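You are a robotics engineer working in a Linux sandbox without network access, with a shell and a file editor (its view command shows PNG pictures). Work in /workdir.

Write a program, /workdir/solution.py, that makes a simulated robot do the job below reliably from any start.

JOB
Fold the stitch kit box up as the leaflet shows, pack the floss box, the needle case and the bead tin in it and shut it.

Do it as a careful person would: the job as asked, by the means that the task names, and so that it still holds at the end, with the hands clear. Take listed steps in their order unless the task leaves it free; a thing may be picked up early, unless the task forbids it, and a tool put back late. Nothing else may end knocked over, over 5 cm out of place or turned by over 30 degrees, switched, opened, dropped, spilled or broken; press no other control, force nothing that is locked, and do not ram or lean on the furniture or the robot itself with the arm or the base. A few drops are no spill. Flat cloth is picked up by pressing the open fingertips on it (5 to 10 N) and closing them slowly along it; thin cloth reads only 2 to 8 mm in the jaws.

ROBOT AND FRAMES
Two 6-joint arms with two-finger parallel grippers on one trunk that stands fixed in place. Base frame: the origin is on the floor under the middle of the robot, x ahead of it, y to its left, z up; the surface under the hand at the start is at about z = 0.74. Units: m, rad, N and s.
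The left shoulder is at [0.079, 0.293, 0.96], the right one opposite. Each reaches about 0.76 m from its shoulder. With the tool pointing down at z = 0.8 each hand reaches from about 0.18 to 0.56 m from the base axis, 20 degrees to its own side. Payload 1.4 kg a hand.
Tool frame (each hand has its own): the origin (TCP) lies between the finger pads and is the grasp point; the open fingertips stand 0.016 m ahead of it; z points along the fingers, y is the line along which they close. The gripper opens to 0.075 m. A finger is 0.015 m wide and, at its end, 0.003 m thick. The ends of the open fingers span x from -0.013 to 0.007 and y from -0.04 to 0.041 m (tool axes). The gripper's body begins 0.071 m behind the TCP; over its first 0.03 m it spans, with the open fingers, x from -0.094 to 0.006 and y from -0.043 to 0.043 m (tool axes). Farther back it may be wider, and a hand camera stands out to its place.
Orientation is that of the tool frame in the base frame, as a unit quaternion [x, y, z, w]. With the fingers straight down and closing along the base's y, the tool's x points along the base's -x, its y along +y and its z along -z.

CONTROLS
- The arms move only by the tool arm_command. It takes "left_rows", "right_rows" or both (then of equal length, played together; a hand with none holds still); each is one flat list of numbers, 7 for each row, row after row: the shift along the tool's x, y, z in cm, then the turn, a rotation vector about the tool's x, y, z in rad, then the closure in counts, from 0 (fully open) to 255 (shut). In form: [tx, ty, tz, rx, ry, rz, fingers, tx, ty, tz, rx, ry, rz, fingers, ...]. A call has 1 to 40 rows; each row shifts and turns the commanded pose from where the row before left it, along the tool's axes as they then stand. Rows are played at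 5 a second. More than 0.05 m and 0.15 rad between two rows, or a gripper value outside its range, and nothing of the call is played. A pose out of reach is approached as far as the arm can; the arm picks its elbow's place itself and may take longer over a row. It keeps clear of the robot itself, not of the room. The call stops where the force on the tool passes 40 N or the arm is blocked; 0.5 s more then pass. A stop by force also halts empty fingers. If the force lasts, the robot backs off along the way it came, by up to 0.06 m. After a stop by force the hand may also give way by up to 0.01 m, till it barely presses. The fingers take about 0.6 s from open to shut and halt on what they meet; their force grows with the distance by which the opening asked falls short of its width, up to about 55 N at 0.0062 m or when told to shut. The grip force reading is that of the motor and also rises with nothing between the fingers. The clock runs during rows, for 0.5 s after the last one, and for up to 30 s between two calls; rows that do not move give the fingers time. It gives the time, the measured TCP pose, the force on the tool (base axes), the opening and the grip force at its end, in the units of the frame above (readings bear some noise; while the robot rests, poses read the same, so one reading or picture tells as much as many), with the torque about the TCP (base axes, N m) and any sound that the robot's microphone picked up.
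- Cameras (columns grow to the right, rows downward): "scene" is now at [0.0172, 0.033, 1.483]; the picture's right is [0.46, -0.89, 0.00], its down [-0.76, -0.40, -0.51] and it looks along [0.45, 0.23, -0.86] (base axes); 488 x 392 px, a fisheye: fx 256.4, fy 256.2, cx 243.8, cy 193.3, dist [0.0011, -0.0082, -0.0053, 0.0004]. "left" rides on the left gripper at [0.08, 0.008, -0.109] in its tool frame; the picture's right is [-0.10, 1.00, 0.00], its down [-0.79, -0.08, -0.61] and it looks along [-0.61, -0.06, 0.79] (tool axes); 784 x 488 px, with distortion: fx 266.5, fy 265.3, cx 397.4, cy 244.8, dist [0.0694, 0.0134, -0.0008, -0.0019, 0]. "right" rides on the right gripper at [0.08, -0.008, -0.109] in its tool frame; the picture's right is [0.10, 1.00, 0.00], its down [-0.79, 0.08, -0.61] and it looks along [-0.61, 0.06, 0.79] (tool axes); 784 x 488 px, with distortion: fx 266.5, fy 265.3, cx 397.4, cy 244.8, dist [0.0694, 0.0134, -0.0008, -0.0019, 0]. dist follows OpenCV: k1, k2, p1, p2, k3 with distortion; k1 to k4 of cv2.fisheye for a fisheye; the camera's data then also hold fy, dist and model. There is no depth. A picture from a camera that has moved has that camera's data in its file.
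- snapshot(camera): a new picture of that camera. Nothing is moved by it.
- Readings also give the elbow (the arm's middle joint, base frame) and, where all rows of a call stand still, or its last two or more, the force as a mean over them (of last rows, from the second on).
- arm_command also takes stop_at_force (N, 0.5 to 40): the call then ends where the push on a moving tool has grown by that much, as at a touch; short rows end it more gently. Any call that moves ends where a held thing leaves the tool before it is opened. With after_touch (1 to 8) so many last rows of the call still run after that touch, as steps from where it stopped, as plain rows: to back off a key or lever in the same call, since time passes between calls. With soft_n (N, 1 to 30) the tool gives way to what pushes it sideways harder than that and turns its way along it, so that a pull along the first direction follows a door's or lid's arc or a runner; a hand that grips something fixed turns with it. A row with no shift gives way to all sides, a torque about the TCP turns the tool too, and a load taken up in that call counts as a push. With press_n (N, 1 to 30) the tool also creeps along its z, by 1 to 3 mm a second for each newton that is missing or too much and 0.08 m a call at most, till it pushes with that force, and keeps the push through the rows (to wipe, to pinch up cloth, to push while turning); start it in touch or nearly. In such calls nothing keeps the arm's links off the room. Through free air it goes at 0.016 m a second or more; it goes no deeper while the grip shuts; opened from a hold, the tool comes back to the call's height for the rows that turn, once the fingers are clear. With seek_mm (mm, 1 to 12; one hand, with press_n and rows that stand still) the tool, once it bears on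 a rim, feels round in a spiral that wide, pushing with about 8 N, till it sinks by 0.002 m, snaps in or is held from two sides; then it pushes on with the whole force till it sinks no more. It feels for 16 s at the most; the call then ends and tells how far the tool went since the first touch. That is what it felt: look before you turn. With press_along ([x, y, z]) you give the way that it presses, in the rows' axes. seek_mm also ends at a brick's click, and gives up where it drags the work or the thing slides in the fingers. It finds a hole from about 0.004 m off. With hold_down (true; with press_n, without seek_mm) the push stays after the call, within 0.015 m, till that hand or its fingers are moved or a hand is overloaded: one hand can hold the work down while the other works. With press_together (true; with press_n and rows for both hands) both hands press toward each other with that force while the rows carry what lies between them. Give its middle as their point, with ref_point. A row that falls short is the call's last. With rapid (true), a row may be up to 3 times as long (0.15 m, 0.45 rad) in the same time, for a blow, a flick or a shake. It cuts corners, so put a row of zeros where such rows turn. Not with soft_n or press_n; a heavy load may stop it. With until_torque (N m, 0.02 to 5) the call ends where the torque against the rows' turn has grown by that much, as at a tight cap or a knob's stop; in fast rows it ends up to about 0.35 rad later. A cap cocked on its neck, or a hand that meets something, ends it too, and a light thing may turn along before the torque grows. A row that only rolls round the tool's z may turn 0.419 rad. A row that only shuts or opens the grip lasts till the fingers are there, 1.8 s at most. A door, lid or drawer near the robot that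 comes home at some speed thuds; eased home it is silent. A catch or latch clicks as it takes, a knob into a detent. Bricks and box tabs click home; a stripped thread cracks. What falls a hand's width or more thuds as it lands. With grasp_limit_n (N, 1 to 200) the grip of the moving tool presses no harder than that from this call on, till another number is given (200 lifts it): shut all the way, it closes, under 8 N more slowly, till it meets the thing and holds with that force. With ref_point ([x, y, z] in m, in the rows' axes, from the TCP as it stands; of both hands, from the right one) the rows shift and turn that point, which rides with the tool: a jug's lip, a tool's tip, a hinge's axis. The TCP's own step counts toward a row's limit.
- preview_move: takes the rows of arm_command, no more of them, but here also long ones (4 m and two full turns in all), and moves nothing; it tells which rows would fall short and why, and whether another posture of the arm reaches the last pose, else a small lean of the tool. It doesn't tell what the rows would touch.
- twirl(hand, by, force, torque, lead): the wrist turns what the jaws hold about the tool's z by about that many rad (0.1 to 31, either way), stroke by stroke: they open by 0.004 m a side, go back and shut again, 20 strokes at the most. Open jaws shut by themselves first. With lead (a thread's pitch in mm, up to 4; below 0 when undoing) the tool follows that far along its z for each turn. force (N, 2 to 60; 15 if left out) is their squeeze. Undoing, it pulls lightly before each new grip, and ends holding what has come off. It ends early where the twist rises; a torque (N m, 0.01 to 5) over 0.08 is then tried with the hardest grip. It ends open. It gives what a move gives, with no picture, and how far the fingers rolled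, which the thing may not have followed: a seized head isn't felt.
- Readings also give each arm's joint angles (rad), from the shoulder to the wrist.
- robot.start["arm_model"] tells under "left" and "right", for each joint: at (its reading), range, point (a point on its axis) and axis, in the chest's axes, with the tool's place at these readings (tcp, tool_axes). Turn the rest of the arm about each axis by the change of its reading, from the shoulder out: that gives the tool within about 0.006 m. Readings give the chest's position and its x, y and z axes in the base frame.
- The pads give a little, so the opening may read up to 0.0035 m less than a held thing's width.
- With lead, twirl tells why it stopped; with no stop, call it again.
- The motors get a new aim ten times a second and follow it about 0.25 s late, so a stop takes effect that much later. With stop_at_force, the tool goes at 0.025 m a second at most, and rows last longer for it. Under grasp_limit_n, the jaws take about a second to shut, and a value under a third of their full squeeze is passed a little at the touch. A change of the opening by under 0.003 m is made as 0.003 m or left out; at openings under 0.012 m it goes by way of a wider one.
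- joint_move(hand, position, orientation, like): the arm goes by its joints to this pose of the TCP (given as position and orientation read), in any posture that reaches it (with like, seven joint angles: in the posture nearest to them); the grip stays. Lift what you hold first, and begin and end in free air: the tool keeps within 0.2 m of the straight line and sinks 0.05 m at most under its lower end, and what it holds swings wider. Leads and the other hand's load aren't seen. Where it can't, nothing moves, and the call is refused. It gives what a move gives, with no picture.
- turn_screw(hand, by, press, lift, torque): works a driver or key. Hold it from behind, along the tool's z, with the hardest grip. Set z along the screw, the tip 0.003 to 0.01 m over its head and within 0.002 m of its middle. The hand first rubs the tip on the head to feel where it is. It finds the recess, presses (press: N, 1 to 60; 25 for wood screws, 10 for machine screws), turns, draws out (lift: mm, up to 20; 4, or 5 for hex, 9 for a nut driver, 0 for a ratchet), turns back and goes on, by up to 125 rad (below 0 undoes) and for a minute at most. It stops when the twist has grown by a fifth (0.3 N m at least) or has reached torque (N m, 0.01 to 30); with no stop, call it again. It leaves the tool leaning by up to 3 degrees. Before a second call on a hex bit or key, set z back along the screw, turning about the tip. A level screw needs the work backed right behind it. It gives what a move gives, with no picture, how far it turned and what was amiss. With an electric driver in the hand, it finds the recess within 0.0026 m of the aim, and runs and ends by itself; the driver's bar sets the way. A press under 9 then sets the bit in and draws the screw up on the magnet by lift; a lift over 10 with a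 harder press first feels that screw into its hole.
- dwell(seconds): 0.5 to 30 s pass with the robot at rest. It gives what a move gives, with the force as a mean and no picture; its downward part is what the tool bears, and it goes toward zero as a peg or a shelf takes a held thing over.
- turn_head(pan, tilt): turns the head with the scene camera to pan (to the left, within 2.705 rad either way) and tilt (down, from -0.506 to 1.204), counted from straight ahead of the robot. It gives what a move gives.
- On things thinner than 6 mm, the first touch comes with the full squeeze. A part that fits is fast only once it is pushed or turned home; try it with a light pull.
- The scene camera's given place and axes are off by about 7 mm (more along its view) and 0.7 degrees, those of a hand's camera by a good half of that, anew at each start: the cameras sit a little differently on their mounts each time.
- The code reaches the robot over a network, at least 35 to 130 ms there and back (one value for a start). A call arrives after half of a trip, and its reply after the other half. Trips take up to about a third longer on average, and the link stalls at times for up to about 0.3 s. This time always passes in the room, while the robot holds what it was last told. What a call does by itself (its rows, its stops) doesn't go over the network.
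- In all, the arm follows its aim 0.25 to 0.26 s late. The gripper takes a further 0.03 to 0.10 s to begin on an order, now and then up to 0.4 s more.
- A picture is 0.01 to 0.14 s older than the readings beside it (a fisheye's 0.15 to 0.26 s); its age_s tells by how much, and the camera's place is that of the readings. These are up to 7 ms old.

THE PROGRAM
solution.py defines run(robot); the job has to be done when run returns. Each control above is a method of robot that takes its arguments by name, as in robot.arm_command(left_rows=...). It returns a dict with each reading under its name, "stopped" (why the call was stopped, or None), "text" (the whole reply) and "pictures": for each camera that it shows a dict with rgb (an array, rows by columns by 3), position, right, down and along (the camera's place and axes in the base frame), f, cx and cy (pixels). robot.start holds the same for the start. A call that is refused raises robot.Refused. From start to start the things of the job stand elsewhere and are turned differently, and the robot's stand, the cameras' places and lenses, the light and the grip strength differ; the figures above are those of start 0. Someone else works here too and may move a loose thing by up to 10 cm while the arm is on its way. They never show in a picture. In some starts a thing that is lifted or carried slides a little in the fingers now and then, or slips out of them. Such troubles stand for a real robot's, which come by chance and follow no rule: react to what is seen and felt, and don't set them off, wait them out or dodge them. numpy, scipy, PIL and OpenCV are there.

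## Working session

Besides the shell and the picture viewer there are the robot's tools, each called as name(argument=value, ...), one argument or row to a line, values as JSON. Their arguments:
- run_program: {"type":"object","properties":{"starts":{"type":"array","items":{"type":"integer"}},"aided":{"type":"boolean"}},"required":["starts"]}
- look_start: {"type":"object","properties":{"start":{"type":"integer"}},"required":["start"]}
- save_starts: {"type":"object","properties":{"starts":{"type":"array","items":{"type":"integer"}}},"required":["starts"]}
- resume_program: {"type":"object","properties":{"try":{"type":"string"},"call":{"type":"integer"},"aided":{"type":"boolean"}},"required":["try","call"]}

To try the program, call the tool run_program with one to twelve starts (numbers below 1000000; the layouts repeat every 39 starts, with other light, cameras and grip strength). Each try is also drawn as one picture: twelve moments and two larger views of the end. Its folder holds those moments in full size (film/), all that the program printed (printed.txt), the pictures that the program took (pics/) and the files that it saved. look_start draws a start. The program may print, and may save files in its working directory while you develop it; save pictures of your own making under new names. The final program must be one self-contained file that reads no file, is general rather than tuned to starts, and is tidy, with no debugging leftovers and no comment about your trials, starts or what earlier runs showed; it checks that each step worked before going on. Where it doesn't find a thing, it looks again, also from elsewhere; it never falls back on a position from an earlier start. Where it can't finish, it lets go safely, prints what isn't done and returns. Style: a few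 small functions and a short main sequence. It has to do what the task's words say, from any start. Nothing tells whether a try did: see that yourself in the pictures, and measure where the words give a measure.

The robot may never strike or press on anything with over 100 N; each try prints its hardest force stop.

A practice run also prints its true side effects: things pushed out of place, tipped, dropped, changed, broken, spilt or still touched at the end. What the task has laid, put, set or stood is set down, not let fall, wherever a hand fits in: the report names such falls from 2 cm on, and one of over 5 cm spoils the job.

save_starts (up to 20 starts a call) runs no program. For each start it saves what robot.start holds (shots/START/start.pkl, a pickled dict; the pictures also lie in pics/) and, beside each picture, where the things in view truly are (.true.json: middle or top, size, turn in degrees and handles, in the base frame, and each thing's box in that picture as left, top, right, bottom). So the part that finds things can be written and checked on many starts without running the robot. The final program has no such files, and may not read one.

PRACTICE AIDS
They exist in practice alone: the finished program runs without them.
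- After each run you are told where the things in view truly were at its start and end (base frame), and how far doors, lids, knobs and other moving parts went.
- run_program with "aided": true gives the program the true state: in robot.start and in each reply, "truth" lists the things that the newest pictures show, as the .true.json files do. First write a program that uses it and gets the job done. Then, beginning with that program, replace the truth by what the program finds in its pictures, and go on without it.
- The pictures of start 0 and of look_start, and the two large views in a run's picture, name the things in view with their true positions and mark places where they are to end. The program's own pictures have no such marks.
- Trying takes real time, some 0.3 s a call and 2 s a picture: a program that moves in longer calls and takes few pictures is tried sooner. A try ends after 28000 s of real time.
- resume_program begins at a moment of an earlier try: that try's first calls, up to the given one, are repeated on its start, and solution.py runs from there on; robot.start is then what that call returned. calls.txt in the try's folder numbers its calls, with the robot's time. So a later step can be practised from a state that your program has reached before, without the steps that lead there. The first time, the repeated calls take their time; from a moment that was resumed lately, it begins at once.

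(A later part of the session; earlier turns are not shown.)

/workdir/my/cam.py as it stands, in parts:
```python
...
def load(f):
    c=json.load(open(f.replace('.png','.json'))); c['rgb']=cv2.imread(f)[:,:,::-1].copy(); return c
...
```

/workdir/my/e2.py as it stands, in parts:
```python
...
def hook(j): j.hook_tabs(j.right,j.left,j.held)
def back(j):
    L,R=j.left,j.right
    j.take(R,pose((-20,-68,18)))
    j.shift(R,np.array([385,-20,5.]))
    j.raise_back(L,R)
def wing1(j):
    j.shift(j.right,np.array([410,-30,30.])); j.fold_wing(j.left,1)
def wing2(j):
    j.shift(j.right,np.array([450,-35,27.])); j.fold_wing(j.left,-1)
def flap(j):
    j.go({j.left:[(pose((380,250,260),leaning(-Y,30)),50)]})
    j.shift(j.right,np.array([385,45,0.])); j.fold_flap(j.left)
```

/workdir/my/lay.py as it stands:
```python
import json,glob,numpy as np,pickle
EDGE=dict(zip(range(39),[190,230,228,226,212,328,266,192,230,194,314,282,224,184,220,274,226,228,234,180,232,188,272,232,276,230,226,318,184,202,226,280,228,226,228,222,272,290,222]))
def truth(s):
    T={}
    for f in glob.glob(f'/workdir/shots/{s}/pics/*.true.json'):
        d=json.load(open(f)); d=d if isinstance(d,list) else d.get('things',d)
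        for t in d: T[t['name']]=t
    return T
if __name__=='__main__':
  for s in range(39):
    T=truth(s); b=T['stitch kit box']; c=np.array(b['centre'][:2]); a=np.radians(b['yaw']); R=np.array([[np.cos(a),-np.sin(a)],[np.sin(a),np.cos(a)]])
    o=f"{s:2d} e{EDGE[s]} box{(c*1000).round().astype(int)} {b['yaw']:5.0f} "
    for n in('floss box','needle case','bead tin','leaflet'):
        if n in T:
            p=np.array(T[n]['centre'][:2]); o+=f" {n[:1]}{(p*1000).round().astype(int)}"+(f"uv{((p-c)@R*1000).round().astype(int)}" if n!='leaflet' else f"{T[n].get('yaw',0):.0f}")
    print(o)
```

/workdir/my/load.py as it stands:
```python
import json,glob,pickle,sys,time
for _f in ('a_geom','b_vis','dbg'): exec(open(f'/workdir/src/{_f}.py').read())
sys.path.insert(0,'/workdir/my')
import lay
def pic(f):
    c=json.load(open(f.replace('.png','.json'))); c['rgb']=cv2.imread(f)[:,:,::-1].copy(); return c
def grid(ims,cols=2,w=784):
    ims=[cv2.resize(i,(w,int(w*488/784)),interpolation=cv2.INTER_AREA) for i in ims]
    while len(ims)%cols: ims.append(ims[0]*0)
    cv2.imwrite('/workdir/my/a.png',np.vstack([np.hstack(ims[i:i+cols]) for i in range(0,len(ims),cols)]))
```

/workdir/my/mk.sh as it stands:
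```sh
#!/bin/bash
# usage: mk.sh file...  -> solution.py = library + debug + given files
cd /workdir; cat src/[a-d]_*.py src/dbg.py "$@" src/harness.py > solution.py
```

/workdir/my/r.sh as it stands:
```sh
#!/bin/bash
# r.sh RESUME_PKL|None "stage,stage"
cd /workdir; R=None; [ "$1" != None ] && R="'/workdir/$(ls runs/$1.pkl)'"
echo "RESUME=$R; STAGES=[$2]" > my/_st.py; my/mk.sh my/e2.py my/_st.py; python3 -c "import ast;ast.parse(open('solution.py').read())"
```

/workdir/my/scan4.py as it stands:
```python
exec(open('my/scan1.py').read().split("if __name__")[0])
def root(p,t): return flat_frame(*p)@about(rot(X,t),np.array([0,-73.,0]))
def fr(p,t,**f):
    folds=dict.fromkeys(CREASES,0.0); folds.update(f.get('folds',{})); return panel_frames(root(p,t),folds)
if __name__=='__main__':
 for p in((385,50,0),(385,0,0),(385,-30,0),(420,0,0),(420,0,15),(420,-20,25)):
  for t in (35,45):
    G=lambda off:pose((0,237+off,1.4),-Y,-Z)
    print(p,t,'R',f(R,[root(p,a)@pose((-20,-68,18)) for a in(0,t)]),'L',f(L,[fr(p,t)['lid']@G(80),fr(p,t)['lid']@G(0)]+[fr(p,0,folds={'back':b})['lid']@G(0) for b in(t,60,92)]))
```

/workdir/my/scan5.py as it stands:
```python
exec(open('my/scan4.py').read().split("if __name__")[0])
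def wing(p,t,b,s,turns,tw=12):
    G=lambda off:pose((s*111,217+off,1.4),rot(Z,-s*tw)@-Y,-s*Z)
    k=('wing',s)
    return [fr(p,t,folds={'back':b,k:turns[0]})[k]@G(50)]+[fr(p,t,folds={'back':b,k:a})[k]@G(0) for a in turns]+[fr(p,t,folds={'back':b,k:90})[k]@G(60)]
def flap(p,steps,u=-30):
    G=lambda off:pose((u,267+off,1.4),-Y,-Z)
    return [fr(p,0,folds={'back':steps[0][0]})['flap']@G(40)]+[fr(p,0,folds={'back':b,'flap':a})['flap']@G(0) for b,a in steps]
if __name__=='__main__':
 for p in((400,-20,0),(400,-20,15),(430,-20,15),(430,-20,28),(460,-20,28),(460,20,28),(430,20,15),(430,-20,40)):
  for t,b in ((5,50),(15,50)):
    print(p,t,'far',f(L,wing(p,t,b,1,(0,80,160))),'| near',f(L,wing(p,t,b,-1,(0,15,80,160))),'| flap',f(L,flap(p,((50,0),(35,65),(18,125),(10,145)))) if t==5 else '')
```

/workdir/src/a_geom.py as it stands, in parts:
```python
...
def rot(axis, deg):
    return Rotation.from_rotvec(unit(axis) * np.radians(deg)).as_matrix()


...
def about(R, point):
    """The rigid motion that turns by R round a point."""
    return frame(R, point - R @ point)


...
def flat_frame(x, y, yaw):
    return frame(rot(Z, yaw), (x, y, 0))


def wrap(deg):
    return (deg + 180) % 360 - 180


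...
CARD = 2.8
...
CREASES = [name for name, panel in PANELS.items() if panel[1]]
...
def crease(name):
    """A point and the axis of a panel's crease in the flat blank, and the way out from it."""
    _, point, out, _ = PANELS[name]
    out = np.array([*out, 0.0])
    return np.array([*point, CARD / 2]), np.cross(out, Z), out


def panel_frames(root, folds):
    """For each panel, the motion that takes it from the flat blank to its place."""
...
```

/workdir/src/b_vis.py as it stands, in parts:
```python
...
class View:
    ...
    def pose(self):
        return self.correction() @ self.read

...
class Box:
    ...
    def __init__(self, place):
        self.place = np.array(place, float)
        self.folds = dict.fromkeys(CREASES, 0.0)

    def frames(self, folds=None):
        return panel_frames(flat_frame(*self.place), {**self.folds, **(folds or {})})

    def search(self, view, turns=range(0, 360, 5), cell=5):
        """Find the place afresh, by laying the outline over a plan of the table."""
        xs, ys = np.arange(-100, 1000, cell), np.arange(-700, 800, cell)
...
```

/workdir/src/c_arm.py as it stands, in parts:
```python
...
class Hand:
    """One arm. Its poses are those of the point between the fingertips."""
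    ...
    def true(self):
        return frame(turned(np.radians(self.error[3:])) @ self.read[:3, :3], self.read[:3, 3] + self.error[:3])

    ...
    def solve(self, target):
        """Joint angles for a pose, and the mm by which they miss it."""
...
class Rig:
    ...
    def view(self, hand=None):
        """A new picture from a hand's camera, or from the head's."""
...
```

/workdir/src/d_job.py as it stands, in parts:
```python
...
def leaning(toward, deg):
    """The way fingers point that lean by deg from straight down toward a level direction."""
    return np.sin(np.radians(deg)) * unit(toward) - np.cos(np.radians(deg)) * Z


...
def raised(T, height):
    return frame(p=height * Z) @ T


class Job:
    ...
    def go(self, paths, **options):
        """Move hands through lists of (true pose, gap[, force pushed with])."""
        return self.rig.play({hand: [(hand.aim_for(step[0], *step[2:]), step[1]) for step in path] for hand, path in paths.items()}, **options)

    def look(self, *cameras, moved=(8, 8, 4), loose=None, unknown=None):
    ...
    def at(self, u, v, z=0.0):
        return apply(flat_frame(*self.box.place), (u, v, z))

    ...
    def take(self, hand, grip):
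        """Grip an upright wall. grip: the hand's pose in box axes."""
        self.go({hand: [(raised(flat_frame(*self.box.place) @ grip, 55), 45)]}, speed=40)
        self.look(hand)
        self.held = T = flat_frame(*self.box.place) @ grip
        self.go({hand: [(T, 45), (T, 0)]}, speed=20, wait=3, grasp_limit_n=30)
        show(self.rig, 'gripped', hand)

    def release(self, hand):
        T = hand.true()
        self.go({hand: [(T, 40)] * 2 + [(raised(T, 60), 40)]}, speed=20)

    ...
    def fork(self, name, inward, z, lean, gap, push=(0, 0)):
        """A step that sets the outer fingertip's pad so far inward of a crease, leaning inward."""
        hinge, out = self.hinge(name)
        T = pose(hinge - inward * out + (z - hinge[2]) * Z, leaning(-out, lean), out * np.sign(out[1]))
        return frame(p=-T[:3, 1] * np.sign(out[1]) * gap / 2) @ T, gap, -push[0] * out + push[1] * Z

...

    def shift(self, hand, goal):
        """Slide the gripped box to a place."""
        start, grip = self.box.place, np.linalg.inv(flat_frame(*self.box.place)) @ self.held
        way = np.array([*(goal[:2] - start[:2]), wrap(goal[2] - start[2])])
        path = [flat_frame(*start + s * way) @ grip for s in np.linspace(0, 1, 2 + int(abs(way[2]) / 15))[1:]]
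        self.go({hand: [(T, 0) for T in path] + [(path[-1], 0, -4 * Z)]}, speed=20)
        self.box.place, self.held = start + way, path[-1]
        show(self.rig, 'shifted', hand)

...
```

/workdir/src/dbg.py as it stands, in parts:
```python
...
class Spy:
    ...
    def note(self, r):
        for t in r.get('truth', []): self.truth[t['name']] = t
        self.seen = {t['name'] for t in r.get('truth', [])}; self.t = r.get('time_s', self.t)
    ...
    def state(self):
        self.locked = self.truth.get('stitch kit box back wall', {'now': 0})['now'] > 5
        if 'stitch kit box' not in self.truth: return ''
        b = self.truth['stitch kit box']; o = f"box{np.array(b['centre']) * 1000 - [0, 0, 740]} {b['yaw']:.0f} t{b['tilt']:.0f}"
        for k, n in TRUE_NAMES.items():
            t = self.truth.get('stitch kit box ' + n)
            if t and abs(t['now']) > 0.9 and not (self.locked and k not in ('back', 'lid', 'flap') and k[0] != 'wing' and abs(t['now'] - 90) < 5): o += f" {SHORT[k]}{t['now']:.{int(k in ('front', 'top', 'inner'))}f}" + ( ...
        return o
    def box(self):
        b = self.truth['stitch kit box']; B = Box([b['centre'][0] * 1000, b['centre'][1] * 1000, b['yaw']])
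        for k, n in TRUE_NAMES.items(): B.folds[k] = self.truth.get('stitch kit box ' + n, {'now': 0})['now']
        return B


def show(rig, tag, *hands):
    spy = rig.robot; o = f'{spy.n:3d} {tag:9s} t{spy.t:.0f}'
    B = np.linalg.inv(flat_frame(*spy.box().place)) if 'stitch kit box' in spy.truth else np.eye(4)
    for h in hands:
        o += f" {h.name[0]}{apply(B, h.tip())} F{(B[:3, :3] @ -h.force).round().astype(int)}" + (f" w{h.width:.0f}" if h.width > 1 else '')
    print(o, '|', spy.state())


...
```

```bash
cd /workdir; cat > my/sc.py <<'E'
exec(open('my/load.py').read()); exec(open('src/c_arm.py').read())
st=pickle.load(open('shots/19/start.pkl','rb'))
L,R=Hand('left',st),Hand('right',st)
def margin(h,T):
    q,e=h.solve(T)
    m=np.degrees(np.minimum(q-h.limits[:,0],h.limits[:,1]-q))
    return (-e if e>1 else m.min()),m.argmin()
def f(h,Ts): return ' '.join('%4.0f/%d'%margin(h,T) for T in Ts)
def root(p,t): return flat_frame(*p)@about(rot(X,t),np.array([0,-73.,0]))
def fr(p,t,**f):
    folds=dict.fromkeys(CREASES,0.0); folds.update(f.get('folds',{})); return panel_frames(root(p,t),folds)
E
sed -i "1s/.*/exec(open('my\/sc.py').read())/" my/scan5.py; python3 my/scan5.py
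```

```text
(400, -20, 0) 5 far  -64/3  -31/3   17/3  -57/5   12/3 | near -280/5 -314/5 -381/5   45/3   28/3   28/3 | flap   25/3   36/3   27/3    4/3  -47/3
(400, -20, 0) 15 far  -79/3  -50/3  -47/3  -40/5  -81/3 | near -331/5 -349/5 -414/5   31/3   18/3   16/3 | flap 
(400, -20, 15) 5 far   12/3   22/3   33/3    4/5   26/3 | near    8/5   12/5   21/2   50/2   45/3   36/3 | flap   43/3   45/2   28/3  -11/3  -84/3
(400, -20, 15) 15 far  -32/3    6/3   13/3    8/5    6/3 | near -449/5 -458/5   30/5   33/3   30/3   19/3 | flap 
(430, -20, 15) 5 far    4/3   14/3   28/3    2/5   23/3 | near    1/5    5/5   21/5   51/3   42/3   36/3 | flap   43/3   50/4   26/3  -39/3 -177/3
(430, -20, 15) 15 far  -28/3  -57/3    4/3    5/5  -11/3 | near -431/5 -441/5   24/5   32/3   27/3   18/3 | flap 
(430, -20, 28) 5 far   29/3   38/3   39/3   20/5   33/3 | near   25/2   23/2   30/2   54/3   53/2   40/3 | flap   37/2   34/2   26/3  -56/3 -205/3
(430, -20, 28) 15 far   12/3   21/3   17/3   22/5   10/3 | near   31/5   31/5   46/5   32/3   37/3   20/3 | flap 
(460, -20, 28) 5 far   25/3   34/3   36/3   18/5   30/3 | near   25/5   25/2   33/2   53/3   54/3   40/3 | flap   43/2   40/2   24/3 -107/3 -214/3
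(460, -20, 28) 15 far    4/3   14/3    9/3   20/5    3/3 | near   26/5   26/5   41/5   31/3   34/3   18/3 | flap 
(460, 20, 28) 5 far   20/3   29/3   35/3   12/5   29/3 | near   19/5   19/2   26/2   53/3   50/3   39/3 | flap   45/2   42/2   26/3  -49/3 -185/3
(460, 20, 28) 15 far    1/3   12/3   12/3   14/5    6/3 | near   21/5   21/5   36/5   32/3   33/3   19/3 | flap 
(430, 20, 15) 5 far   -8/3    9/3   27/3  -17/5   22/3 | near  -37/5  -13/5   14/5   49/3   38/3   33/3 | flap   36/3   47/3   28/3    1/3  -66/3
(430, 20, 15) 15 far  -49/3  -68/3    8/3   -2/5    2/3 | near -401/5 -414/5   19/5   33/3   25/3   18/3 | flap 
(430, -20, 40) 5 far   45/3   54/4   47/3   38/5   39/3 | near   37/2   36/2   42/2   53/3   44/2   42/3 | flap   25/2   23/2   26/3  -61/3 -180/3
(430, -20, 40) 15 far   26/3   36/3   24/3   39/5   15/3 | near   40/3   49/5   46/3   30/3   44/3   20/3 | flap 
```

```bash
cd /workdir; python3 - <<'E'
import re
p='src/b_vis.py'; s=open(p).read()
s=s.replace('''        self.place = np.array(place, float)
        self.folds = dict.fromkeys(CREASES, 0.0)

    def frames(self, folds=None):
        return panel_frames(flat_frame(*self.place), {**self.folds, **(folds or {})})
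''','''        self.place = np.array(place, float)
        self.tilt = 0.0
        self.folds = dict.fromkeys(CREASES, 0.0)

    def frames(self, folds=None, tilt=None):
        tipped = about(rot(X, self.tilt if tilt is None else tilt), -73 * Y)
        return panel_frames(flat_frame(*self.place) @ tipped, {**self.folds, **(folds or {})})
''')
open(p,'w').write(s)
p='src/d_job.py'; s=open(p).read()
s=s[:s.index('    def shift(self')]+'''    def shift(self, hand, goal, tilt=0):
        """Slide the gripped box to a place and tip it onto its front edge."""
        start, path = np.r_[self.box.place, self.box.tilt], []
        way = np.array([*(goal[:2] - start[:2]), wrap(goal[2] - start[2]), tilt - start[3]])
        for share in np.linspace(0, 1, 2 + int(abs(way[2:]).max() / 12))[1:]:
            self.box.place, self.box.tilt = (start + share * way)[:3], (start + share * way)[3]
            path.append((self.box.frames()['base'] @ self.grip, 0))
        self.go({hand: path + [(*path[-1], -4 * Z)]}, speed=20, turn=5)
        show(self.rig, 'shifted', hand)

    def raise_back(self, hand, holder):
        """With the box tipped forward, grip lid and flap as one and turn them round the back crease."""
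        def grip(back, gap, off=0, tilt=0):
            return self.box.frames({'back': back}, tilt)['lid'] @ pose((0, 235 + off, CARD / 2), -Y, -Z), gap

        tilt = self.box.tilt
        self.go({hand: [grip(0, 60, 85, tilt)]}); show(self.rig, 'above', hand)
        self.look(None, hand, loose={'back': 3})
        back = self.box.folds['back']
        self.go({hand: [grip(back, 60, 65, tilt), grip(back, 60, 0, tilt), grip(back, 0, 0, tilt)]}, speed=15, wait=5, grasp_limit_n=30); show(self.rig, 'grip', hand, holder)
        tilts = np.linspace(tilt, 0, 5)[1:]
        self.go({hand: [grip(tilt - t, 0, 2, t) for t in tilts], holder: [(self.box.frames(tilt=t)['base'] @ self.grip, 0, -4 * Z) for t in tilts]}, speed=12, turn=4)
        self.box.tilt = 0; self.rig.view(); show(self.rig, 'level', hand, holder)
        self.go({hand: [grip(a, 0, 2) for a in (50, 62, 74, 84, 92)]}, speed=15, turn=5); self.rig.view(); show(self.rig, 'up', hand, holder)
        self.rig.note(self.rig.robot.dwell(seconds=8))
        self.go({hand: [grip(a, 0) for a in (80, 66, 52)] + [grip(52, 50)] * 3 + [grip(52, 50, 85)]}, speed=20); self.rig.view(); show(self.rig, 'off', hand, holder)
        self.box.folds['back'] = 52

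    def fold_wing(self, hand, s, angle=160):
        """Grip a wing from the lid's end and twist it in round its crease."""
        name = 'wing', s

        def grip(turn, gap, off=0):
            return self.box.frames({name: turn})[name] @ pose((s * 111, 212 + off, CARD / 2), rot(Z, -s * 12) @ -Y, -s * Z), gap

        self.go({hand: [grip(0, 60, 75)]}); show(self.rig, 'above', hand)
        self.look(None, hand, loose={'back': 6, 'lid': 2})
        self.go({hand: [grip(0, 60, 40), grip(0, 60), grip(0, 0)]}, speed=15, wait=5, grasp_limit_n=30); show(self.rig, 'grip', hand, self.right)
        for turns in ((15, 30, 45, 60), (75, 90, 105, 120), (135, 145), (angle,)):
            self.go({hand: [grip(a, 0) for a in turns]}, speed=10, turn=6); self.rig.view(); show(self.rig, f'tw{turns[-1]}', hand, self.right)
        self.rig.note(self.rig.robot.dwell(seconds=8)); show(self.rig, 'dwelt', hand)
        self.go({hand: [grip(a, 0) for a in (140, 120, 100, 90)] + [grip(90, 25)] * 3 + [grip(90, 25, 75)]}, speed=20); self.rig.view(); show(self.rig, 'off', hand, self.right)
        self.box.folds[name] = 90

    def fold_flap(self, hand, angle=128):
        """Grip the flap and turn it in round its crease while the lid goes down."""
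        def grip(back, turn, gap, off=0):
            return self.box.frames({'back': back, 'flap': turn})['flap'] @ pose((-30, 265 + off, CARD / 2), -Y, -Z), gap

        self.go({hand: [grip(self.box.folds['back'], 0, 50, 55)]}); show(self.rig, 'above', hand)
        self.look(None, hand, loose={'back': 6, 'lid': 2})
        back = self.box.folds['back']
        self.go({hand: [grip(back, 0, 50, 40), grip(back, 0, 50), grip(back, 0, 0)]}, speed=15, wait=5, grasp_limit_n=30); show(self.rig, 'grip', hand, self.right)
        for shares in ((.1, .2, .3), (.4, .5, .6), (.7, .8), (.9, 1)):
            self.go({hand: [grip(back + k * (15 - back), k * angle, 0) for k in shares]}, speed=10, turn=6); self.rig.view(); show(self.rig, f'tw{shares[-1]}', hand, self.right)
        self.rig.note(self.rig.robot.dwell(seconds=8)); show(self.rig, 'dwelt', hand)
        self.go({hand: [grip(b, a, 0) for b, a in ((22, 108), (30, 92), (38, 78))] + [grip(38, 78, 40)] * 3 + [grip(38, 78, 40, 60)]}, speed=20); self.rig.view(); show(self.rig, 'off', hand, self.right)
        self.box.folds.update(back=40, flap=78)
'''
s=s.replace("        self.held = T = flat_frame(*self.box.place) @ grip\n","        self.grip, T = grip, flat_frame(*self.box.place) @ grip\n")
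open(p,'w').write(s)
p='my/e2.py'; s=open(p).read()
s=s[:s.index('def back(j)')]+'''def back(j):
    L,R=j.left,j.right
    j.take(R,pose((-20,-68,18)))
    j.shift(R,np.array([420,-20,20.]),40)
    j.raise_back(L,R)
def wing1(j):
    j.shift(j.right,np.array([440,-20,30.]),5); j.fold_wing(j.left,1)
def wing2(j):
    j.fold_wing(j.left,-1)
def flap(j):
    j.go({j.left:[(pose((380,250,260),leaning(-Y,30)),50)]})
    j.shift(j.right,np.array([385,45,0.])); j.fold_flap(j.left)
'''
open(p,'w').write(s)
E
my/r.sh 040_start19/seat3 back,wing1,wing2,flap
```

```text
(no output)
```

resume_program(
  try="040_start19",
  call=166,
  aided=true,
)

```text
start 19: the program ran to its end; ended at 418 s after 63 calls; force stops 0; side effects: hw box front is still touched; hw box inner is still touched; picture: runs/047_start19/film.png
truly, at the start (base frame, m): stitch kit box middle [0.433, 0.048, 0.741], turned -1.0 degrees; floss box middle [0.342, -0.232, 0.75], turned 161.0 degrees; stitch kit box inside top [0.433, 0.05, 0.743], turned -1.0 degrees; needle case middle [0.529, -0.203, 0.748], turned -123.0 degrees; bead tin middle [0.316, -0.334, 0.749], turned -19.0 degrees; stitch kit box left side middle [0.322, 0.049, 0.741], turned to 0.0 degrees (shut 90.0, open 0.0); stitch kit box left front ear middle [0.321, -0.049, 0.741], turned to -0.0 degrees (shut 90.0, open 0.0); stitch kit box left back ear middle [0.323, 0.144, 0.741], turned to 0.0 degrees (shut 90.0, open 0.0); stitch kit box front wall middle [0.432, -0.048, 0.741], turned to -0.0 degrees (shut 90.0, open 0.0); stitch kit box wall top middle [0.432, -0.075, 0.741], turned to -0.0 degrees (shut 90.0, open 0.0); stitch kit box back wall middle [0.434, 0.144, 0.741], turned to -0.0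 degrees (shut 90.0, open 0.0); stitch kit box inner wall middle [0.432, -0.102, 0.741], turned to 0.0 degrees (shut 90.0, open 0.0); stitch kit box left lid wing middle [0.334, 0.238, 0.741], turned to 0.0 degrees (shut 90.0, open 0.0); stitch kit box lid middle [0.435, 0.234, 0.741], turned to 0.0 degrees (shut 90.0, open 0.0); stitch kit box right side middle [0.544, 0.047, 0.741], turned to 0.0 degrees (shut 90.0, open 0.0); stitch kit box right front ear middle [0.543, -0.051, 0.741], turned to -0.0 degrees (shut 90.0, open 0.0)
truly, at the end (base frame, m): stitch kit box middle [0.393, 0.044, 0.741], turned -2.0 degrees; floss box middle [0.342, -0.232, 0.75], turned 161.0 degrees; stitch kit box inside top [0.393, 0.046, 0.743], turned -2.0 degrees; needle case middle [0.529, -0.203, 0.748], turned -123.0 degrees; bead tin middle [0.316, -0.334, 0.749], turned -19.0 degrees; stitch kit box inner wall middle [0.391, -0.021, 0.766], turned to 94.3 degrees (shut 90.0, open 0.0); stitch kit box front wall middle [0.391, -0.027, 0.766], turned to 89.8 degrees (shut 90.0, open 0.0); stitch kit box wall top middle [0.391, -0.024, 0.79], turned to 86.3 degrees (shut 90.0, open 0.0); stitch kit box left front ear middle [0.334, -0.022, 0.765], turned to 89.6 degrees (shut 90.0, open 0.0); stitch kit box left side middle [0.307, 0.047, 0.766], turned to 90.5 degrees (shut 90.0, open 0.0); stitch kit box lid flap middle [0.4, 0.268, 0.851], turned to 72.6 degrees (shut 90.0, open 0.0); stitch kit box right side middle [0.48, 0.042, 0.766], turned to 89.1 degrees (shut 90.0, open 0.0); stitch kit box lid middle [0.398, 0.216, 0.797], turned to 5.3 degrees (shut 90.0, open 0.0); stitch kit box left back ear middle [0.336, 0.116, 0.765], turned to 85.6 degrees (shut 90.0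, open 0.0); stitch kit box left lid wing middle [0.298, 0.222, 0.799], turned to 0.1 degrees (shut 90.0, open 0.0); stitch kit box right back ear middle [0.455, 0.111, 0.766], turned to 89.6 degrees (shut 90.0, open 0.0)
truly, parts that move: stitch kit box left side turns from 90 (shut) to 0 (open) degrees: 0 at the start, 0 to 91.3 on the way, 90.5 at the end; stitch kit box left front ear turns from 90 (shut) to 0 (open) degrees: -0 at the start, -0 to 89.6 on the way, 89.6 at the end; stitch kit box left back ear turns from 90 (shut) to 0 (open) degrees: 0 at the start, 0 to 88.8 on the way, 85.6 at the end; stitch kit box front wall turns from 90 (shut) to 0 (open) degrees: -0 at the start, -0 to 90.4 on the way, 89.8 at the end; stitch kit box wall top turns from 90 (shut) to 0 (open) degrees: -0 at the start, -0 to 86.5 on the way, 86.3 at the end; stitch kit box back wall turns from 90 (shut) to 0 (open) degrees: -0 at the start, -1 to 75.3 on the way, 12.1 at the end; stitch kit box inner wall turns from 90 (shut) to 0 (open) degrees: 0 at the start, 0 to 94.3 on the way, 94.3 at the end; stitch kit box left lid wing turns from 90 (shut) to 0 (open) degrees: 0 at the start, 0 to 0.1 on the way, 0.1 at the end
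```

```bash
cd /workdir; cat > my/lg.sh <<'E'
#!/bin/bash
# lg.sh RUN[_startK] : short log
cat /workdir/runs/$1*/log.txt | sed -E 's/ (FW|WT|IW)[0-9.]+\??//g; s/ (LS|RS|LFE|RFE|LBE|RBE)(8[4-9]|9[0-3])\??//g; s/ +/ /g' | cut -c1-${2:-200}
E
chmod +x my/lg.sh; my/lg.sh 047
```

```text
===== back
168 look n170 place[388.9 56.5 0.6] r[-1.2 -0.2 -3.9 0.2 -2.3 -2.8] | box[389. 61. 2.] -1 t0
169 gripped t298 r[-18.8 -72.1 15.6] F[1 1 0] w9 | box[389. 59. 2.] -1 t0
170 shifted t301 r[-18.7 -64.4 10.7] F[ 4 0 -6] w9 | box[428. -39. 45.] 21 t38 BW-1
171 above t303 l[ 3.8 247.6 254.1] F[-2 0 -2] w60 | box[428. -39. 45.] 21 t38 BW-1
173 look n609 place[418.2 -23.3 21.8] BW-2 h[-0.2 1.2 -6.2 0.1 -0. 0.1] l[ 0. -7.5 0.4 -2.9 -3.8 -2.7] | box[428. -39. 45.] 21 t38 BW-1
174 grip t309 l[ -5.5 185.3 193.1] F[0 0 0] w2 r[-18.5 -64.3 11.1] F[ 4 -1 -4] w9 | box[428. -39. 45.] 21 t38 BW-1?
176 level t312 l[ -5.6 202.5 107. ] F[ 0 -1 -2] w2 r[-19.7 -69.8 13.9] F[ 2 1 -4] w9 | box[422. -25. 3.] 21 t2 BW-1? LID15 FL1
178 up t315 l[ -3.7 77.2 177.4] F[ 7 -8 0] w2 r[-19. -69.4 14. ] F[-1 1 -3] w9 | box[423. -26. 1.] 20 t0 BW75 LID17
181 off t328 l[ -7.7 230.2 192.4] F[-2 2 1] w50 r[-19.8 -68.6 13.7] F[ 0 1 -3] w9 | box[423. -27. 1.] 21 t0 BW36 LID5
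##### back call 181 t328 None box[423. -27. 1.] 21 t0 BW36 LID5
===== wing1
182 shifted t329 r[-19.3 -72.7 13.9] F[13 -1 -4] w9 | box[442. -19. 7.] 29 t4 BW36 LID5
183 above t330 l[103.4 190.2 194. ] F[ 7 -1 2] w60 | box[442. -19. 7.] 29 t4 BW36 LID5
185 look n428 place[439.7 -20.3 29.8] BW39 LID-0 h[-0.2 1.2 -6.2 0.1 -0. 0.1] l[ 0.3 -3.8 -0.2 -0.4 -3. -0.9] | box[442. -19. 7.] 29 t4 BW36? LID5?
186 grip t336 l[107.7 174.4 110.9] F[-1 0 0] w2 r[-18.8 -72.7 14.1] F[ 3 0 -3] w9 | box[442. -19. 6.] 29 t4 BW36? LID5
188 tw60 t339 l[ 94.2 160.6 127.2] F[2 0 1] w2 r[-18.4 -72.1 14.1] F[ 3 0 -3] w9 | box[442. -20. 6.] 29 t4 BW36? LID5 RLW57
190 tw120 t342 l[ 69.9 160.3 126.8] F[-3 1 0] w2 r[-18.9 -71.9 14.1] F[ 3 0 -3] w9 | box[441. -20. 7.] 30 t4 BW36? LID4 RLW118
192 tw145 t344 l[ 63.9 164. 120.6] F[-1 0 2] w2 r[-19.5 -72. 14.1] F[ 4 1 -4] w9 | box[440. -20. 7.] 31 t4 BW36? LID4 FL-4 RLW143
194 tw160 t346 l[ 60.4 169.7 113.9] F[-7 3 1] w2 r[-18.9 -72.6 14.1] F[ 5 -1 -3] w9 | box[439. -20. 7.] 31 t4 BW36? LID4 FL-17 RLW156
195 dwelt t354 l[ 60.1 170.8 113.2] F[-3 0 1] w2 | box[439. -21. 7.] 31 t4 BW36? LID3 FL-17 RLW157
197 off t359 l[ 82.1 206. 181.7] F[2 0 4] w25 r[-18.8 -72.5 14.1] F[ 2 0 -3] w9 | box[440. -20. 7.] 30 t4 BW36? LID3 FL-6 RLW90
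##### wing1 call 197 t359 None box[440. -20. 7.] 30 t4 BW36? LID3 FL-6 RLW90
===== wing2
198 above t362 l[-109.6 223.8 166.8] F[-1 5 -2] w60 | box[440. -20. 7.] 30 t4 BW36? LID3? FL-6 RLW90?
200 look n406 place[438.6 -22. 30. ] BW37 LID0 h[-0.2 1.2 -6.1 0.1 -0. 0.1] l[ -6. -12.2 4.9 -3.9 0.2 -2. ] | box[440. -20. 7.] 30 t4 BW36? LID3? FL-6 RLW90?
 >>201 left hand out of reach, approached as far as the arm can: row 4 (row 4: the arm would meet the robot's body; short by 0.009 m and 0.0 rad)
201 grip t364 l[-113.9 200.7 135. ] F[ 0 -1 -1] w60 r[-18.8 -72.5 14.1] F[ 2 0 -3] w9 | box[440. -20. 7.] 30 t4 BW36? LID3 FL-6 RLW90?
 >>202 left hand out of reach, approached as far as the arm can: row 1 (row 1: the arm would meet the robot's body; short by 0.008 m and 0.052 rad)
203 tw60 t366 l[-112.7 199.6 131.6] F[-2 -2 2] w35 r[-18.8 -72.5 14.1] F[ 3 -1 -3] w9 | box[440. -20. 7.] 30 t4 BW36? LID3 FL-6 RLW90?
205 tw120 t371 l[-70.2 159.6 125.6] F[2 0 0] r[-19.6 -72.1 14.1] F[ 2 0 -3] w9 | box[441. -20. 7.] 30 t4 BW36? LID3 FL-6 RLW90?
207 tw145 t372 l[-60.4 162.8 120.4] F[ 0 0 -2] r[-19.6 -72.1 14.1] F[ 1 0 -3] w9 | box[441. -20. 7.] 30 t4 BW36? LID3 FL-6 RLW90
209 tw160 t374 l[-55.9 166.4 116.1] F[ 0 1 -4] r[-19.6 -72.1 14.1] F[ 2 1 -4] w9 | box[441. -20. 7.] 30 t4 BW36? LID3 FL-6 RLW90
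210 dwelt t382 l[-56. 166.7 116. ] F[ 0 0 -1] | box[441. -20. 6.] 30 t4 BW36? LID3 FL-6 RLW90
212 off t387 l[-84.6 211.4 176. ] F[0 1 3] w25 r[-19. -71.3 14.1] F[ 1 0 -3] w9 | box[441. -21. 6.] 30 t4 BW36? LID3 FL-6 RLW90?
##### wing2 call 212 t387 None box[441. -21. 6.] 30 t4 BW36? LID3 FL-6 RLW90?
===== flap
214 shifted t392 r[-20.4 -70.8 14.4] F[-6 -3 -6] w9 | box[393. 44. 2.] -1 t0 BW34 LID3? FL-6 RLW90?
215 above t394 l[-41.5 271.4 151.9] F[1 1 0] w50 | box[393. 44. 1.] -1 t0 BW34 LID3? FL-6 RLW90?
217 look n486 place[392.2 42.4 -0.3] BW37 LID1 h[-0.2 1.2 -6.2 0.1 -0. 0.1] l[-4.4 1.1 -1.3 1.9 -3.8 1. ] | box[393. 44. 1.] -1 t0 BW34 LID3 FL-6 RLW90?
218 grip t399 l[-35. 223.5 117.6] F[-1 0 1] w2 r[-20.7 -70.7 14.5] F[-5 -2 -5] w9 | box[393. 44. 1.] -1 t0 BW34? LID4 FL-1 RLW90
220 tw0.3 t401 l[-37.7 227.4 107.9] F[-5 -2 0] w2 r[-19.5 -70.2 14.2] F[-5 -2 -6] w9 | box[393. 44. 1.] -2 t0 BW34? LID6 FL31 RLW90
222 tw0.6 t403 l[-36.2 234.4 92.7] F[ 1 -1 -3] w2 r[-20.7 -70.9 14.2] F[-6 -4 -4] w9 | box[394. 45. 1.] -2 t0 BW34? LID6 FL69 RLW90
224 tw0.8 t405 l[-34.8 239.3 78.5] F[ 3 -3 -2] w2 r[-20.7 -70.9 14.2] F[-5 -3 -4] w9 | box[394. 45. 1.] -2 t0 BW34? LID6 FL97 RLW90
226 tw1 t406 l[-31.2 240.8 64.2] F[ 2 -5 -1] w2 r[-19.8 -71.1 14.2] F[-4 -2 -4] w9 | box[393. 45. 1.] -2 t0 BW12 LID5 FL123 RLW90
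227 dwelt t415 l[-31.6 240.5 64.2] F[ 0 -3 -2] w2 | box[393. 45. 1.] -2 t0 BW12 LID5 FL123 RLW90
229 off t418 l[-36.7 180.6 177.3] F[ 3 -1 2] w40 r[-20. -70.4 14.2] F[-5 -2 -5] w9 | box[393. 44. 1.] -2 t0 BW12? LID5 FL73 RLW90
##### flap call 229 t418 None box[393. 44. 1.] -2 t0 BW12? LID5 FL73 RLW90
```

```bash
cd /workdir; cat >> src/d_job.py <<'E'

    def shut_lid(self, hand, guide):
        """Push the back wall up and the lid over, while a finger on the front wall steers the flap in."""
        def behind(radius, angle, gap):
            across, up = gap * np.cos(np.radians(57)), gap * np.sin(np.radians(57))
            return self.fork('back', -radius * np.cos(np.radians(angle)) - across, radius * np.sin(np.radians(angle)) - up, 57, gap)

        self.go({guide: [self.fork('front', -8, 75, 30, 30)], hand: [behind(240, 25, 0)]})
        self.look(None, guide, loose={'back': 10})
        self.go({guide: [self.fork('front', -8, 45, 30, 30), self.fork('front', -3, 29, 30, 20), self.fork('front', -1.5, 28, 30, 20, (3, -6))]}, speed=10); show(self.rig, 'horn', guide)
        self.go({hand: [behind(*step) for step in ((215, 4, 0), (165, 5, 0), (160, 25, 0), (150, 40, 0), (125, 55, 0))]}, speed=20); self.rig.view(); show(self.rig, '55', hand, guide)
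        self.go({hand: [behind(*step) for step in ((100, 68, 35), (85, 80, 70), (84, 90, 70))]}, speed=12); self.rig.view(); show(self.rig, '90', hand, guide)
        for step in ((-25, 26, 57, 70), (-12, 25, 57, 70), (-1.5, 25, 55, 70, (3, 0)), (-1.5, 25, 48, 70, (4, -1)), (-1.5, 25, 42, 70, (4, -2)), (-1.5, 25, 36, 70, (5, -3)), (-1.5, 25, 32, 70, (5, -5)), (-1.5, 25, 29, 70, (5, -7))):
            self.go({hand: [self.fork('back', *step)]}, speed=6, turn=3); self.rig.view(); show(self.rig, f'{step[0]} {step[2]}', hand, guide)
        self.rig.view(guide)

    def press_lid(self, hand, guide):
        self.go({guide: [self.fork('front', -3, 29, 30, 20), self.fork('front', -25, 66, 30, 20)], hand: [self.fork('back', -1.5, 25, 29, 70, (2, -7))]}, speed=8); self.rig.view(); show(self.rig, 'out', hand, guide)
        self.go({hand: [self.fork('back', -1.5, 25, 23, 70, (2, -10))]}, speed=6, turn=3); self.rig.view(); show(self.rig, 'down', hand, guide)
        top = pose(self.at(0, -48, 51), leaning(Y, 20))
        self.go({guide: [self.fork('front', -25, 85, 30, 0), (raised(top, 35), 0), (raised(top, 8), 0)]}, speed=15)
        for force in (0, 8, 16):
            self.go({guide: [(top, 0, -force * Z)]}, speed=5, wait=1); self.rig.view(); show(self.rig, f'press{force}', hand, guide)
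        self.go({hand: [self.fork('back', -4, 28, 23, 70), self.fork('back', -30, 90, 23, 70)]}, speed=15); self.rig.view(); show(self.rig, 'left off', guide)
        self.go({guide: [(top, 0), (raised(top, 50), 0)]}, speed=10); self.rig.view(); show(self.rig, 'off', guide)
        self.rig.note(self.rig.robot.dwell(seconds=5)); self.rig.view(); show(self.rig, 'later', guide)
E
python3 - <<'E'
p='/workdir/my/e2.py'; s=open(p).read()
s=s.replace('''def wing2(j):
    j.fold_wing(j.left,-1)''','''def wing2(j):
    j.go({j.left:[(raised(j.left.true(),50),25)]})
    j.shift(j.right,np.array([445,-20,28.]),60-j.box.folds['back']-j.box.folds['lid']); j.fold_wing(j.left,-1)''')
s+='''def shut(j):
    j.go({j.left:[(pose((380,250,200),leaning(-Y,30)),0)]})
    j.shift(j.right,np.array([400,-20,8.])); j.release(j.right); j.box.folds.update(back=20,lid=3)
    j.shut_lid(j.left,j.right)
def press(j): j.press_lid(j.left,j.right)
'''
open(p,'w').write(s)
p='/workdir/src/dbg.py'; s=open(p).read()
s=s.replace("if t and abs(t['now']) > 0.9 and","if t and abs(t['now']) > 0.9 and")
open(p,'w').write(s)
E
my/r.sh 047_start19/wing1 wing2,flap,shut,press
```

```text
(no output)
```

resume_program(
  try="047_start19",
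  call=197,
  aided=true,
)

```text
start 19: the program ran to its end; ended at 481 s after 81 calls; force stops 0; side effects: hw box front is still touched; hw box inner is still touched; hw box back is still touched; picture: runs/048_start19/film.png
truly, at the start (base frame, m): stitch kit box middle [0.433, 0.048, 0.741], turned -1.0 degrees; floss box middle [0.342, -0.232, 0.75], turned 161.0 degrees; stitch kit box inside top [0.433, 0.05, 0.743], turned -1.0 degrees; needle case middle [0.529, -0.203, 0.748], turned -123.0 degrees; bead tin middle [0.316, -0.334, 0.749], turned -19.0 degrees; stitch kit box left side middle [0.322, 0.049, 0.741], turned to 0.0 degrees (shut 90.0, open 0.0); stitch kit box left front ear middle [0.321, -0.049, 0.741], turned to -0.0 degrees (shut 90.0, open 0.0); stitch kit box left back ear middle [0.323, 0.144, 0.741], turned to 0.0 degrees (shut 90.0, open 0.0); stitch kit box front wall middle [0.432, -0.048, 0.741], turned to -0.0 degrees (shut 90.0, open 0.0); stitch kit box wall top middle [0.432, -0.075, 0.741], turned to -0.0 degrees (shut 90.0, open 0.0); stitch kit box back wall middle [0.434, 0.144, 0.741], turned to -0.0 degrees (shut 90.0, open 0.0); stitch kit box inner wall middle [0.432, -0.102, 0.741], turned to 0.0 degrees (shut 90.0, open 0.0); stitch kit box left lid wing middle [0.334, 0.238, 0.741], turned to 0.0 degrees (shut 90.0, open 0.0); stitch kit box lid middle [0.435, 0.234, 0.741], turned to 0.0 degrees (shut 90.0, open 0.0); stitch kit box right side middle [0.544, 0.047, 0.741], turned to 0.0 degrees (shut 90.0, open 0.0); stitch kit box right front ear middle [0.543, -0.051, 0.741], turned to -0.0 degrees (shut 90.0, open 0.0)
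truly, at the end (base frame, m): stitch kit box middle [0.4, -0.013, 0.82], turned 0.0 degrees; floss box middle [0.342, -0.232, 0.75], turned 161.0 degrees; stitch kit box inside top [0.4, -0.012, 0.822], turned 0.0 degrees; needle case middle [0.529, -0.203, 0.748], turned -123.0 degrees; bead tin middle [0.316, -0.334, 0.749], turned -19.0 degrees; stitch kit box wall top middle [0.4, -0.093, 0.846], turned to 80.8 degrees (shut 90.0, open 0.0); stitch kit box inner wall middle [0.4, -0.083, 0.824], turned to 99.6 degrees (shut 90.0, open 0.0); stitch kit box front wall middle [0.4, -0.089, 0.821], turned to 90.5 degrees (shut 90.0, open 0.0); stitch kit box back wall middle [0.401, 0.055, 0.867], turned to 70.8 degrees (shut 90.0, open 0.0); stitch kit box left front ear middle [0.342, -0.085, 0.823], turned to 90.0 degrees (shut 90.0, open 0.0); stitch kit box left back ear middle [0.341, 0.045, 0.866], turned to 88.5 degrees (shut 90.0, open 0.0); stitch kit box right back ear middle [0.461, 0.044, 0.863], turned to 90.1 degrees (shut 90.0, open 0.0); stitch kit box left side middle [0.314, -0.021, 0.845], turned to 90.2 degrees (shut 90.0, open 0.0); stitch kit box right side middle [0.487, -0.021, 0.842], turned to 89.5 degrees (shut 90.0, open 0.0); stitch kit box lid middle [0.403, 0.05, 0.957], turned to 6.2 degrees (shut 90.0, open 0.0); stitch kit box left lid wing middle [0.321, 0.032, 0.96], turned to 92.0 degrees (shut 90.0, open 0.0)
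truly, parts that move: stitch kit box left side turns from 90 (shut) to 0 (open) degrees: 0 at the start, 0 to 91.3 on the way, 90.2 at the end; stitch kit box left front ear turns from 90 (shut) to 0 (open) degrees: -0 at the start, -0 to 90 on the way, 90 at the end; stitch kit box left back ear turns from 90 (shut) to 0 (open) degrees: 0 at the start, 0 to 111.6 on the way, 88.5 at the end; stitch kit box front wall turns from 90 (shut) to 0 (open) degrees: -0 at the start, -0 to 90.6 on the way, 90.5 at the end; stitch kit box wall top turns from 90 (shut) to 0 (open) degrees: -0 at the start, -0 to 91.9 on the way, 80.8 at the end; stitch kit box back wall turns from 90 (shut) to 0 (open) degrees: -0 at the start, -1 to 91.4 on the way, 70.8 at the end; stitch kit box inner wall turns from 90 (shut) to 0 (open) degrees: 0 at the start, 0 to 99.6 on the way, 99.6 at the end; stitch kit box left lid wing turns from 90 (shut) to 0 (open) degrees: 0 at the start, -0.8 to 155.1 on the way, 92 at the end
```

```bash
cd /workdir; my/lg.sh 048
```

```text
===== wing2
199 shifted t362 r[-18.8 -71.6 13.5] F[10 -1 -4] w9 | box[451. -25. 25.] 28 t19 BW36 LID3 FL-6 RLW90
200 above t365 l[-112.8 176.5 240.1] F[-1 0 -2] w60 | box[451. -25. 25.] 28 t19 BW36 LID3 FL-6 RLW90?
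202 look n354 place[446. -22.2 28.5] BW36 LID0 h[-0.2 1.3 -6.1 0.1 -0. 0.1] l[ -5.1 -13.9 3.4 -4. 0.7 -0.6] | box[451. -25. 25.] 28 t19 BW36? LID3? FL-6 RLW90?
203 grip t371 l[-114.1 142.9 169.5] F[ 0 -1 0] w2 r[-18.3 -71.8 13.7] F[ 4 0 -4] w9 | box[451. -25. 25.] 28 t19 BW36? LID3 FL-6 RLW90?
205 tw60 t374 l[-101.7 123.8 185. ] F[ 1 -7 2] w2 r[-18.5 -71.8 13.7] F[ 3 0 -4] w9 | box[451. -25. 25.] 28 t19 BW36? LID4 FL-6 LLW56 RLW90?
207 tw120 t377 l[-72.4 125.1 186.4] F[ 3 -2 0] w2 r[-18.5 -70.9 13.8] F[ 5 0 -4] w9 | box[450. -26. 25.] 29 t19 BW36? LID3 FL-6 LLW116 RLW90?
209 tw145 t379 l[-61.5 131.5 181.4] F[-4 4 -3] w2 r[-18.6 -72.1 13.8] F[ 2 -1 -4] w9 | box[448. -25. 25.] 30 t19 BW36? LID4 FL-6 LLW140 RLW90?
211 tw160 t381 l[-58.3 135.4 177. ] F[-2 2 -2] w2 r[-18.7 -72. 13.8] F[ 2 0 -4] w9 | box[448. -25. 25.] 30 t19 BW36? LID4 FL-7 LLW155 RLW90?
212 dwelt t389 l[-57.9 135.4 177. ] F[-1 2 -1] w2 | box[448. -25. 25.] 30 t19 BW36? LID4 FL-8 LLW155 RLW90?
214 off t394 l[-80.5 159.1 246.9] F[1 0 3] w25 r[-18.3 -71.8 13.7] F[ 2 0 -4] w9 | box[449. -25. 24.] 29 t19 BW36? LID6 FL-6 LLW92 RLW90?
##### wing2 call 214 t394 None box[449. -25. 24.] 29 t19 BW36? LID6 FL-6 LLW92 RLW90?
===== flap
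216 shifted t400 r[-19.9 -71.1 14.5] F[ 2 4 -4] w9 | box[390. 44. 1.] -1 t0 BW32 LID6? FL-6 LLW92? RLW90?
217 above t401 l[-37.8 273. 148.8] F[1 1 0] w51 | box[390. 44. 1.] -1 t0 BW32 LID6? FL-6 LLW92? RLW90?
219 look n510 place[389.7 42.3 -0.2] BW36 LID1 h[-0.2 1.2 -6.2 0.1 -0. 0.1] l[-5.1 -0.7 -0.9 2.1 -3.8 1.2] | box[390. 44. 1.] -1 t0 BW32 LID5 FL-6 LLW92 RLW90?
220 grip t407 l[-32.6 225.5 118.1] F[-1 -1 0] w2 r[-20.1 -71. 14.6] F[-1 0 -4] w9 | box[390. 44. 1.] -1 t0 BW32? LID5 LLW92 RLW90
222 tw0.3 t409 l[-36.3 229. 108. ] F[-1 -1 -2] w2 r[-20. -70.7 14.4] F[-1 1 -3] w9 | box[391. 44. 1.] -2 t0 BW32? LID6 FL32 LLW92 RLW90
224 tw0.6 t410 l[-34.9 234.9 92.4] F[ 1 -1 -1] w2 r[-20.1 -70.5 14.4] F[-1 1 -4] w9 | box[391. 44. 1.] -2 t0 BW32? LID6 FL70 LLW92 RLW90
226 tw0.8 t412 l[-34.3 238.1 78.2] F[ 5 -4 -2] w2 r[-20.1 -70.5 14.4] F[ 0 1 -3] w9 | box[391. 44. 1.] -2 t0 BW16 LID5 FL98 LLW92 RLW90
228 tw1 t414 l[-30.8 238.5 62.7] F[ 5 -5 -3] w2 r[-19.1 -70.6 14.4] F[-1 1 -5] w9 | box[390. 44. 1.] -2 t0 BW11 LID5 FL124 LLW92 RLW90
229 dwelt t422 l[-31.1 238.3 62.8] F[ 2 -3 -1] w2 | box[390. 44. 1.] -2 t0 BW11 LID5 FL124 LLW92 RLW90
231 off t426 l[-35.6 181.1 175.1] F[ 1 -2 2] w40 r[-19.2 -70.7 14.4] F[-1 1 -4] w9 | box[390. 44. 1.] -2 t0 BW11? LID5 FL73 LLW92 RLW90
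##### flap call 231 t426 None box[390. 44. 1.] -2 t0 BW11? LID5 FL73 LLW92 RLW90
===== shut
233 shifted t430 r[-18.7 -73.2 13.5] F[-4 -5 -5] w9 | box[400. -9. 2.] 7 t0 BW24 LID5 FL73 LLW92? RLW90
237 look n622 place[400.6 -12.6 7.1] BW22 h[-0.2 1.2 -6.2 0.1 -0. 0.1] r[-2.2 -1.4 0.7 -1.5 -0.7 -3.3] | box[400. -9. 1.] 7 t0 BW23? LID5 FL73 LLW92 RLW90
238 horn t436 r[ -2.4 -65.7 20.9] F[-4 0 -3] w21 | box[399. -8. 9.] 7 t6 BW23? LID3 FL72 LLW92 RLW90
 >>239 stopped in row 2 (right hand): the held thing left the tool; the commanded pose is now the measured one
241 55 t442 l[ 2.1 137.6 100.1] F[-3 0 1] r[ -1.6 -67.9 20.1] F[1 0 0] w21 | box[398. -7. 17.] 7 t12 BW31 LID6 FL72 LLW92 RLW90
243 90 t444 l[ 3. 93.4 58.9] F[ 3 -3 -2] w70 r[ -2.5 -65.2 18.8] F[ 1 1 -1] w21 | box[400. -12. 25.] 7 t20 BW59 LID5 FL72? LLW92 RLW90
245 -25 57 t445 l[ 3.3 80.5 61.9] F[ 2 -3 -2] w70 r[ -2.4 -64.5 18.6] F[1 1 0] w21 | box[400. -13. 27.] 7 t21 BW73 LID5 FL72? LLW92 RLW90
247 -12 57 t447 l[ 3.5 67.2 61.1] F[-1 -3 -3] w70 r[ -2.4 -64.8 18.5] F[ 1 2 -1] w21 | box[400. -13. 28.] 7 t22 BW88 LID5 FL72? LLW92 RLW90
249 -1.5 55 t448 l[ 4.4 57.7 71.2] F[-4 -5 -1] w70 r[ -1.3 -61.2 15.5] F[ 4 3 -1] w21 | box[400. -22. 34.] 6 t28 BW90 LID5 FL72? LLW92 RLW90
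251 -1.5 48 t450 l[ 4.1 55.8 77.3] F[ 2 -6 -5] w70 r[ -2.3 -59.7 14.4] F[ 2 4 -1] w22 | box[402. -27. 38.] 6 t31 BW90 LID5 FL72? LLW92 RLW90
253 -1.5 42 t451 l[ 3.1 59.4 79.2] F[ 5 -11 -9] w70 r[ -2.4 -57.8 13.2] F[ 1 5 -1] w22 | box[404. -34. 38.] 6 t31 BW91 LID5 FL72? LLW92 RLW90
255 -1.5 36 t453 l[ 1.9 66.2 76.1] F[ 2 -11 -9] w70 r[ -2.1 -58.3 9.7] F[ 1 6 -1] w19 | box[408. -43. 35.] 5 t28 BW91 LID5 FL72? LBE106 LLW92 RBE106 RLW90
257 -1.5 32 t454 l[-0.5 81.3 61.5] F[ 7 -15 -9] w69 r[ -2.2 -60.7 8.4] F[-1 8 -1] w19 | box[410. -47. 23.] 4 t17 BW91 LID5 FL72? LBE112 LLW92 RBE112 RLW90
259 -1.5 29 t455 l[-2.4 99.7 36.6] F[ 2 -14 -8] w69 r[ -2.6 -61.6 8.3] F[-1 8 -4] w21 | box[409. -47. 7.] 5 t4 BW91 LID5 FL72? LBE112 LLW92 RBE112 RLW90
##### shut call 260 t455 None box[409. -47. 7.] 5 t4 BW91 LID5 FL72? LBE112 LLW92? RBE112 RLW90
===== press
262 out t458 l[ 1.5 106.6 41. ] F[ 5 -5 -8] w70 r[ -2.9 -61.2 31.6] F[ 3 2 11] w23 | box[402. -74. 21.] 5 t2 BW91 LID5 FL72? LLW92? RLW90
264 down t460 l[ 2.1 112. 36.2] F[ 3 -5 -10] w70 r[ -2.7 -59.9 29.7] F[ 0 3 10] w23 | box[404. -82. 16.] 5 t4 BW91 LID5 FL72? LLW92? RLW90
 >>265 stopped in row 5 (right hand): the held thing left the tool; the commanded pose is now the measured one
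268 press0 t465 l[ -4. 100.7 9.9] F[-3 -4 -4] w67 r[ -2.9 -73.1 48.4] F[ 1 16 -4] w11 | box[399. -45. 41.] 2 t20 BW73 LID6 FL72? LLW92 RLW90?
270 press8 t467 l[-2.9 99.6 9.9] F[-2 -5 -4] w67 r[ -3.8 -74.2 40.3] F[ 2 15 -8] w12 | box[398. -44. 38.] 2 t23 BW70 LID6 FL72? LLW92? RLW90
272 press16 t470 l[-7.5 97.3 10. ] F[-2 -6 -4] w68 r[ -4. -75.6 28.3] F[ -1 12 -15] w14 | box[399. -42. 33.] 0 t26 BW66 LID6 FL72? LLW92 RLW90?
274 left off t472 r[ -5. -75. 24.1] F[ 0 4 -7] w16 | box[398. -4. 50.] 1 t41 BW56 LID6 FL72? LLW92 RLW90?
276 off t475 r[ -3. -74.9 89.1] F[-6 5 2] w9 | box[399. -13. 80.] 0 t18 BW71 LID6 FL72? LLW92 RLW90?
278 later t481 r[ -4.1 -75. 89.5] F[-2 6 2] w9 | box[400. -13. 80.] 0 t18 BW71 LID6 FL72? LLW92 RLW90?
##### press call 278 t481 None box[400. -13. 80.] 0 t18 BW71 LID6 FL72? LLW92 RLW90?
```

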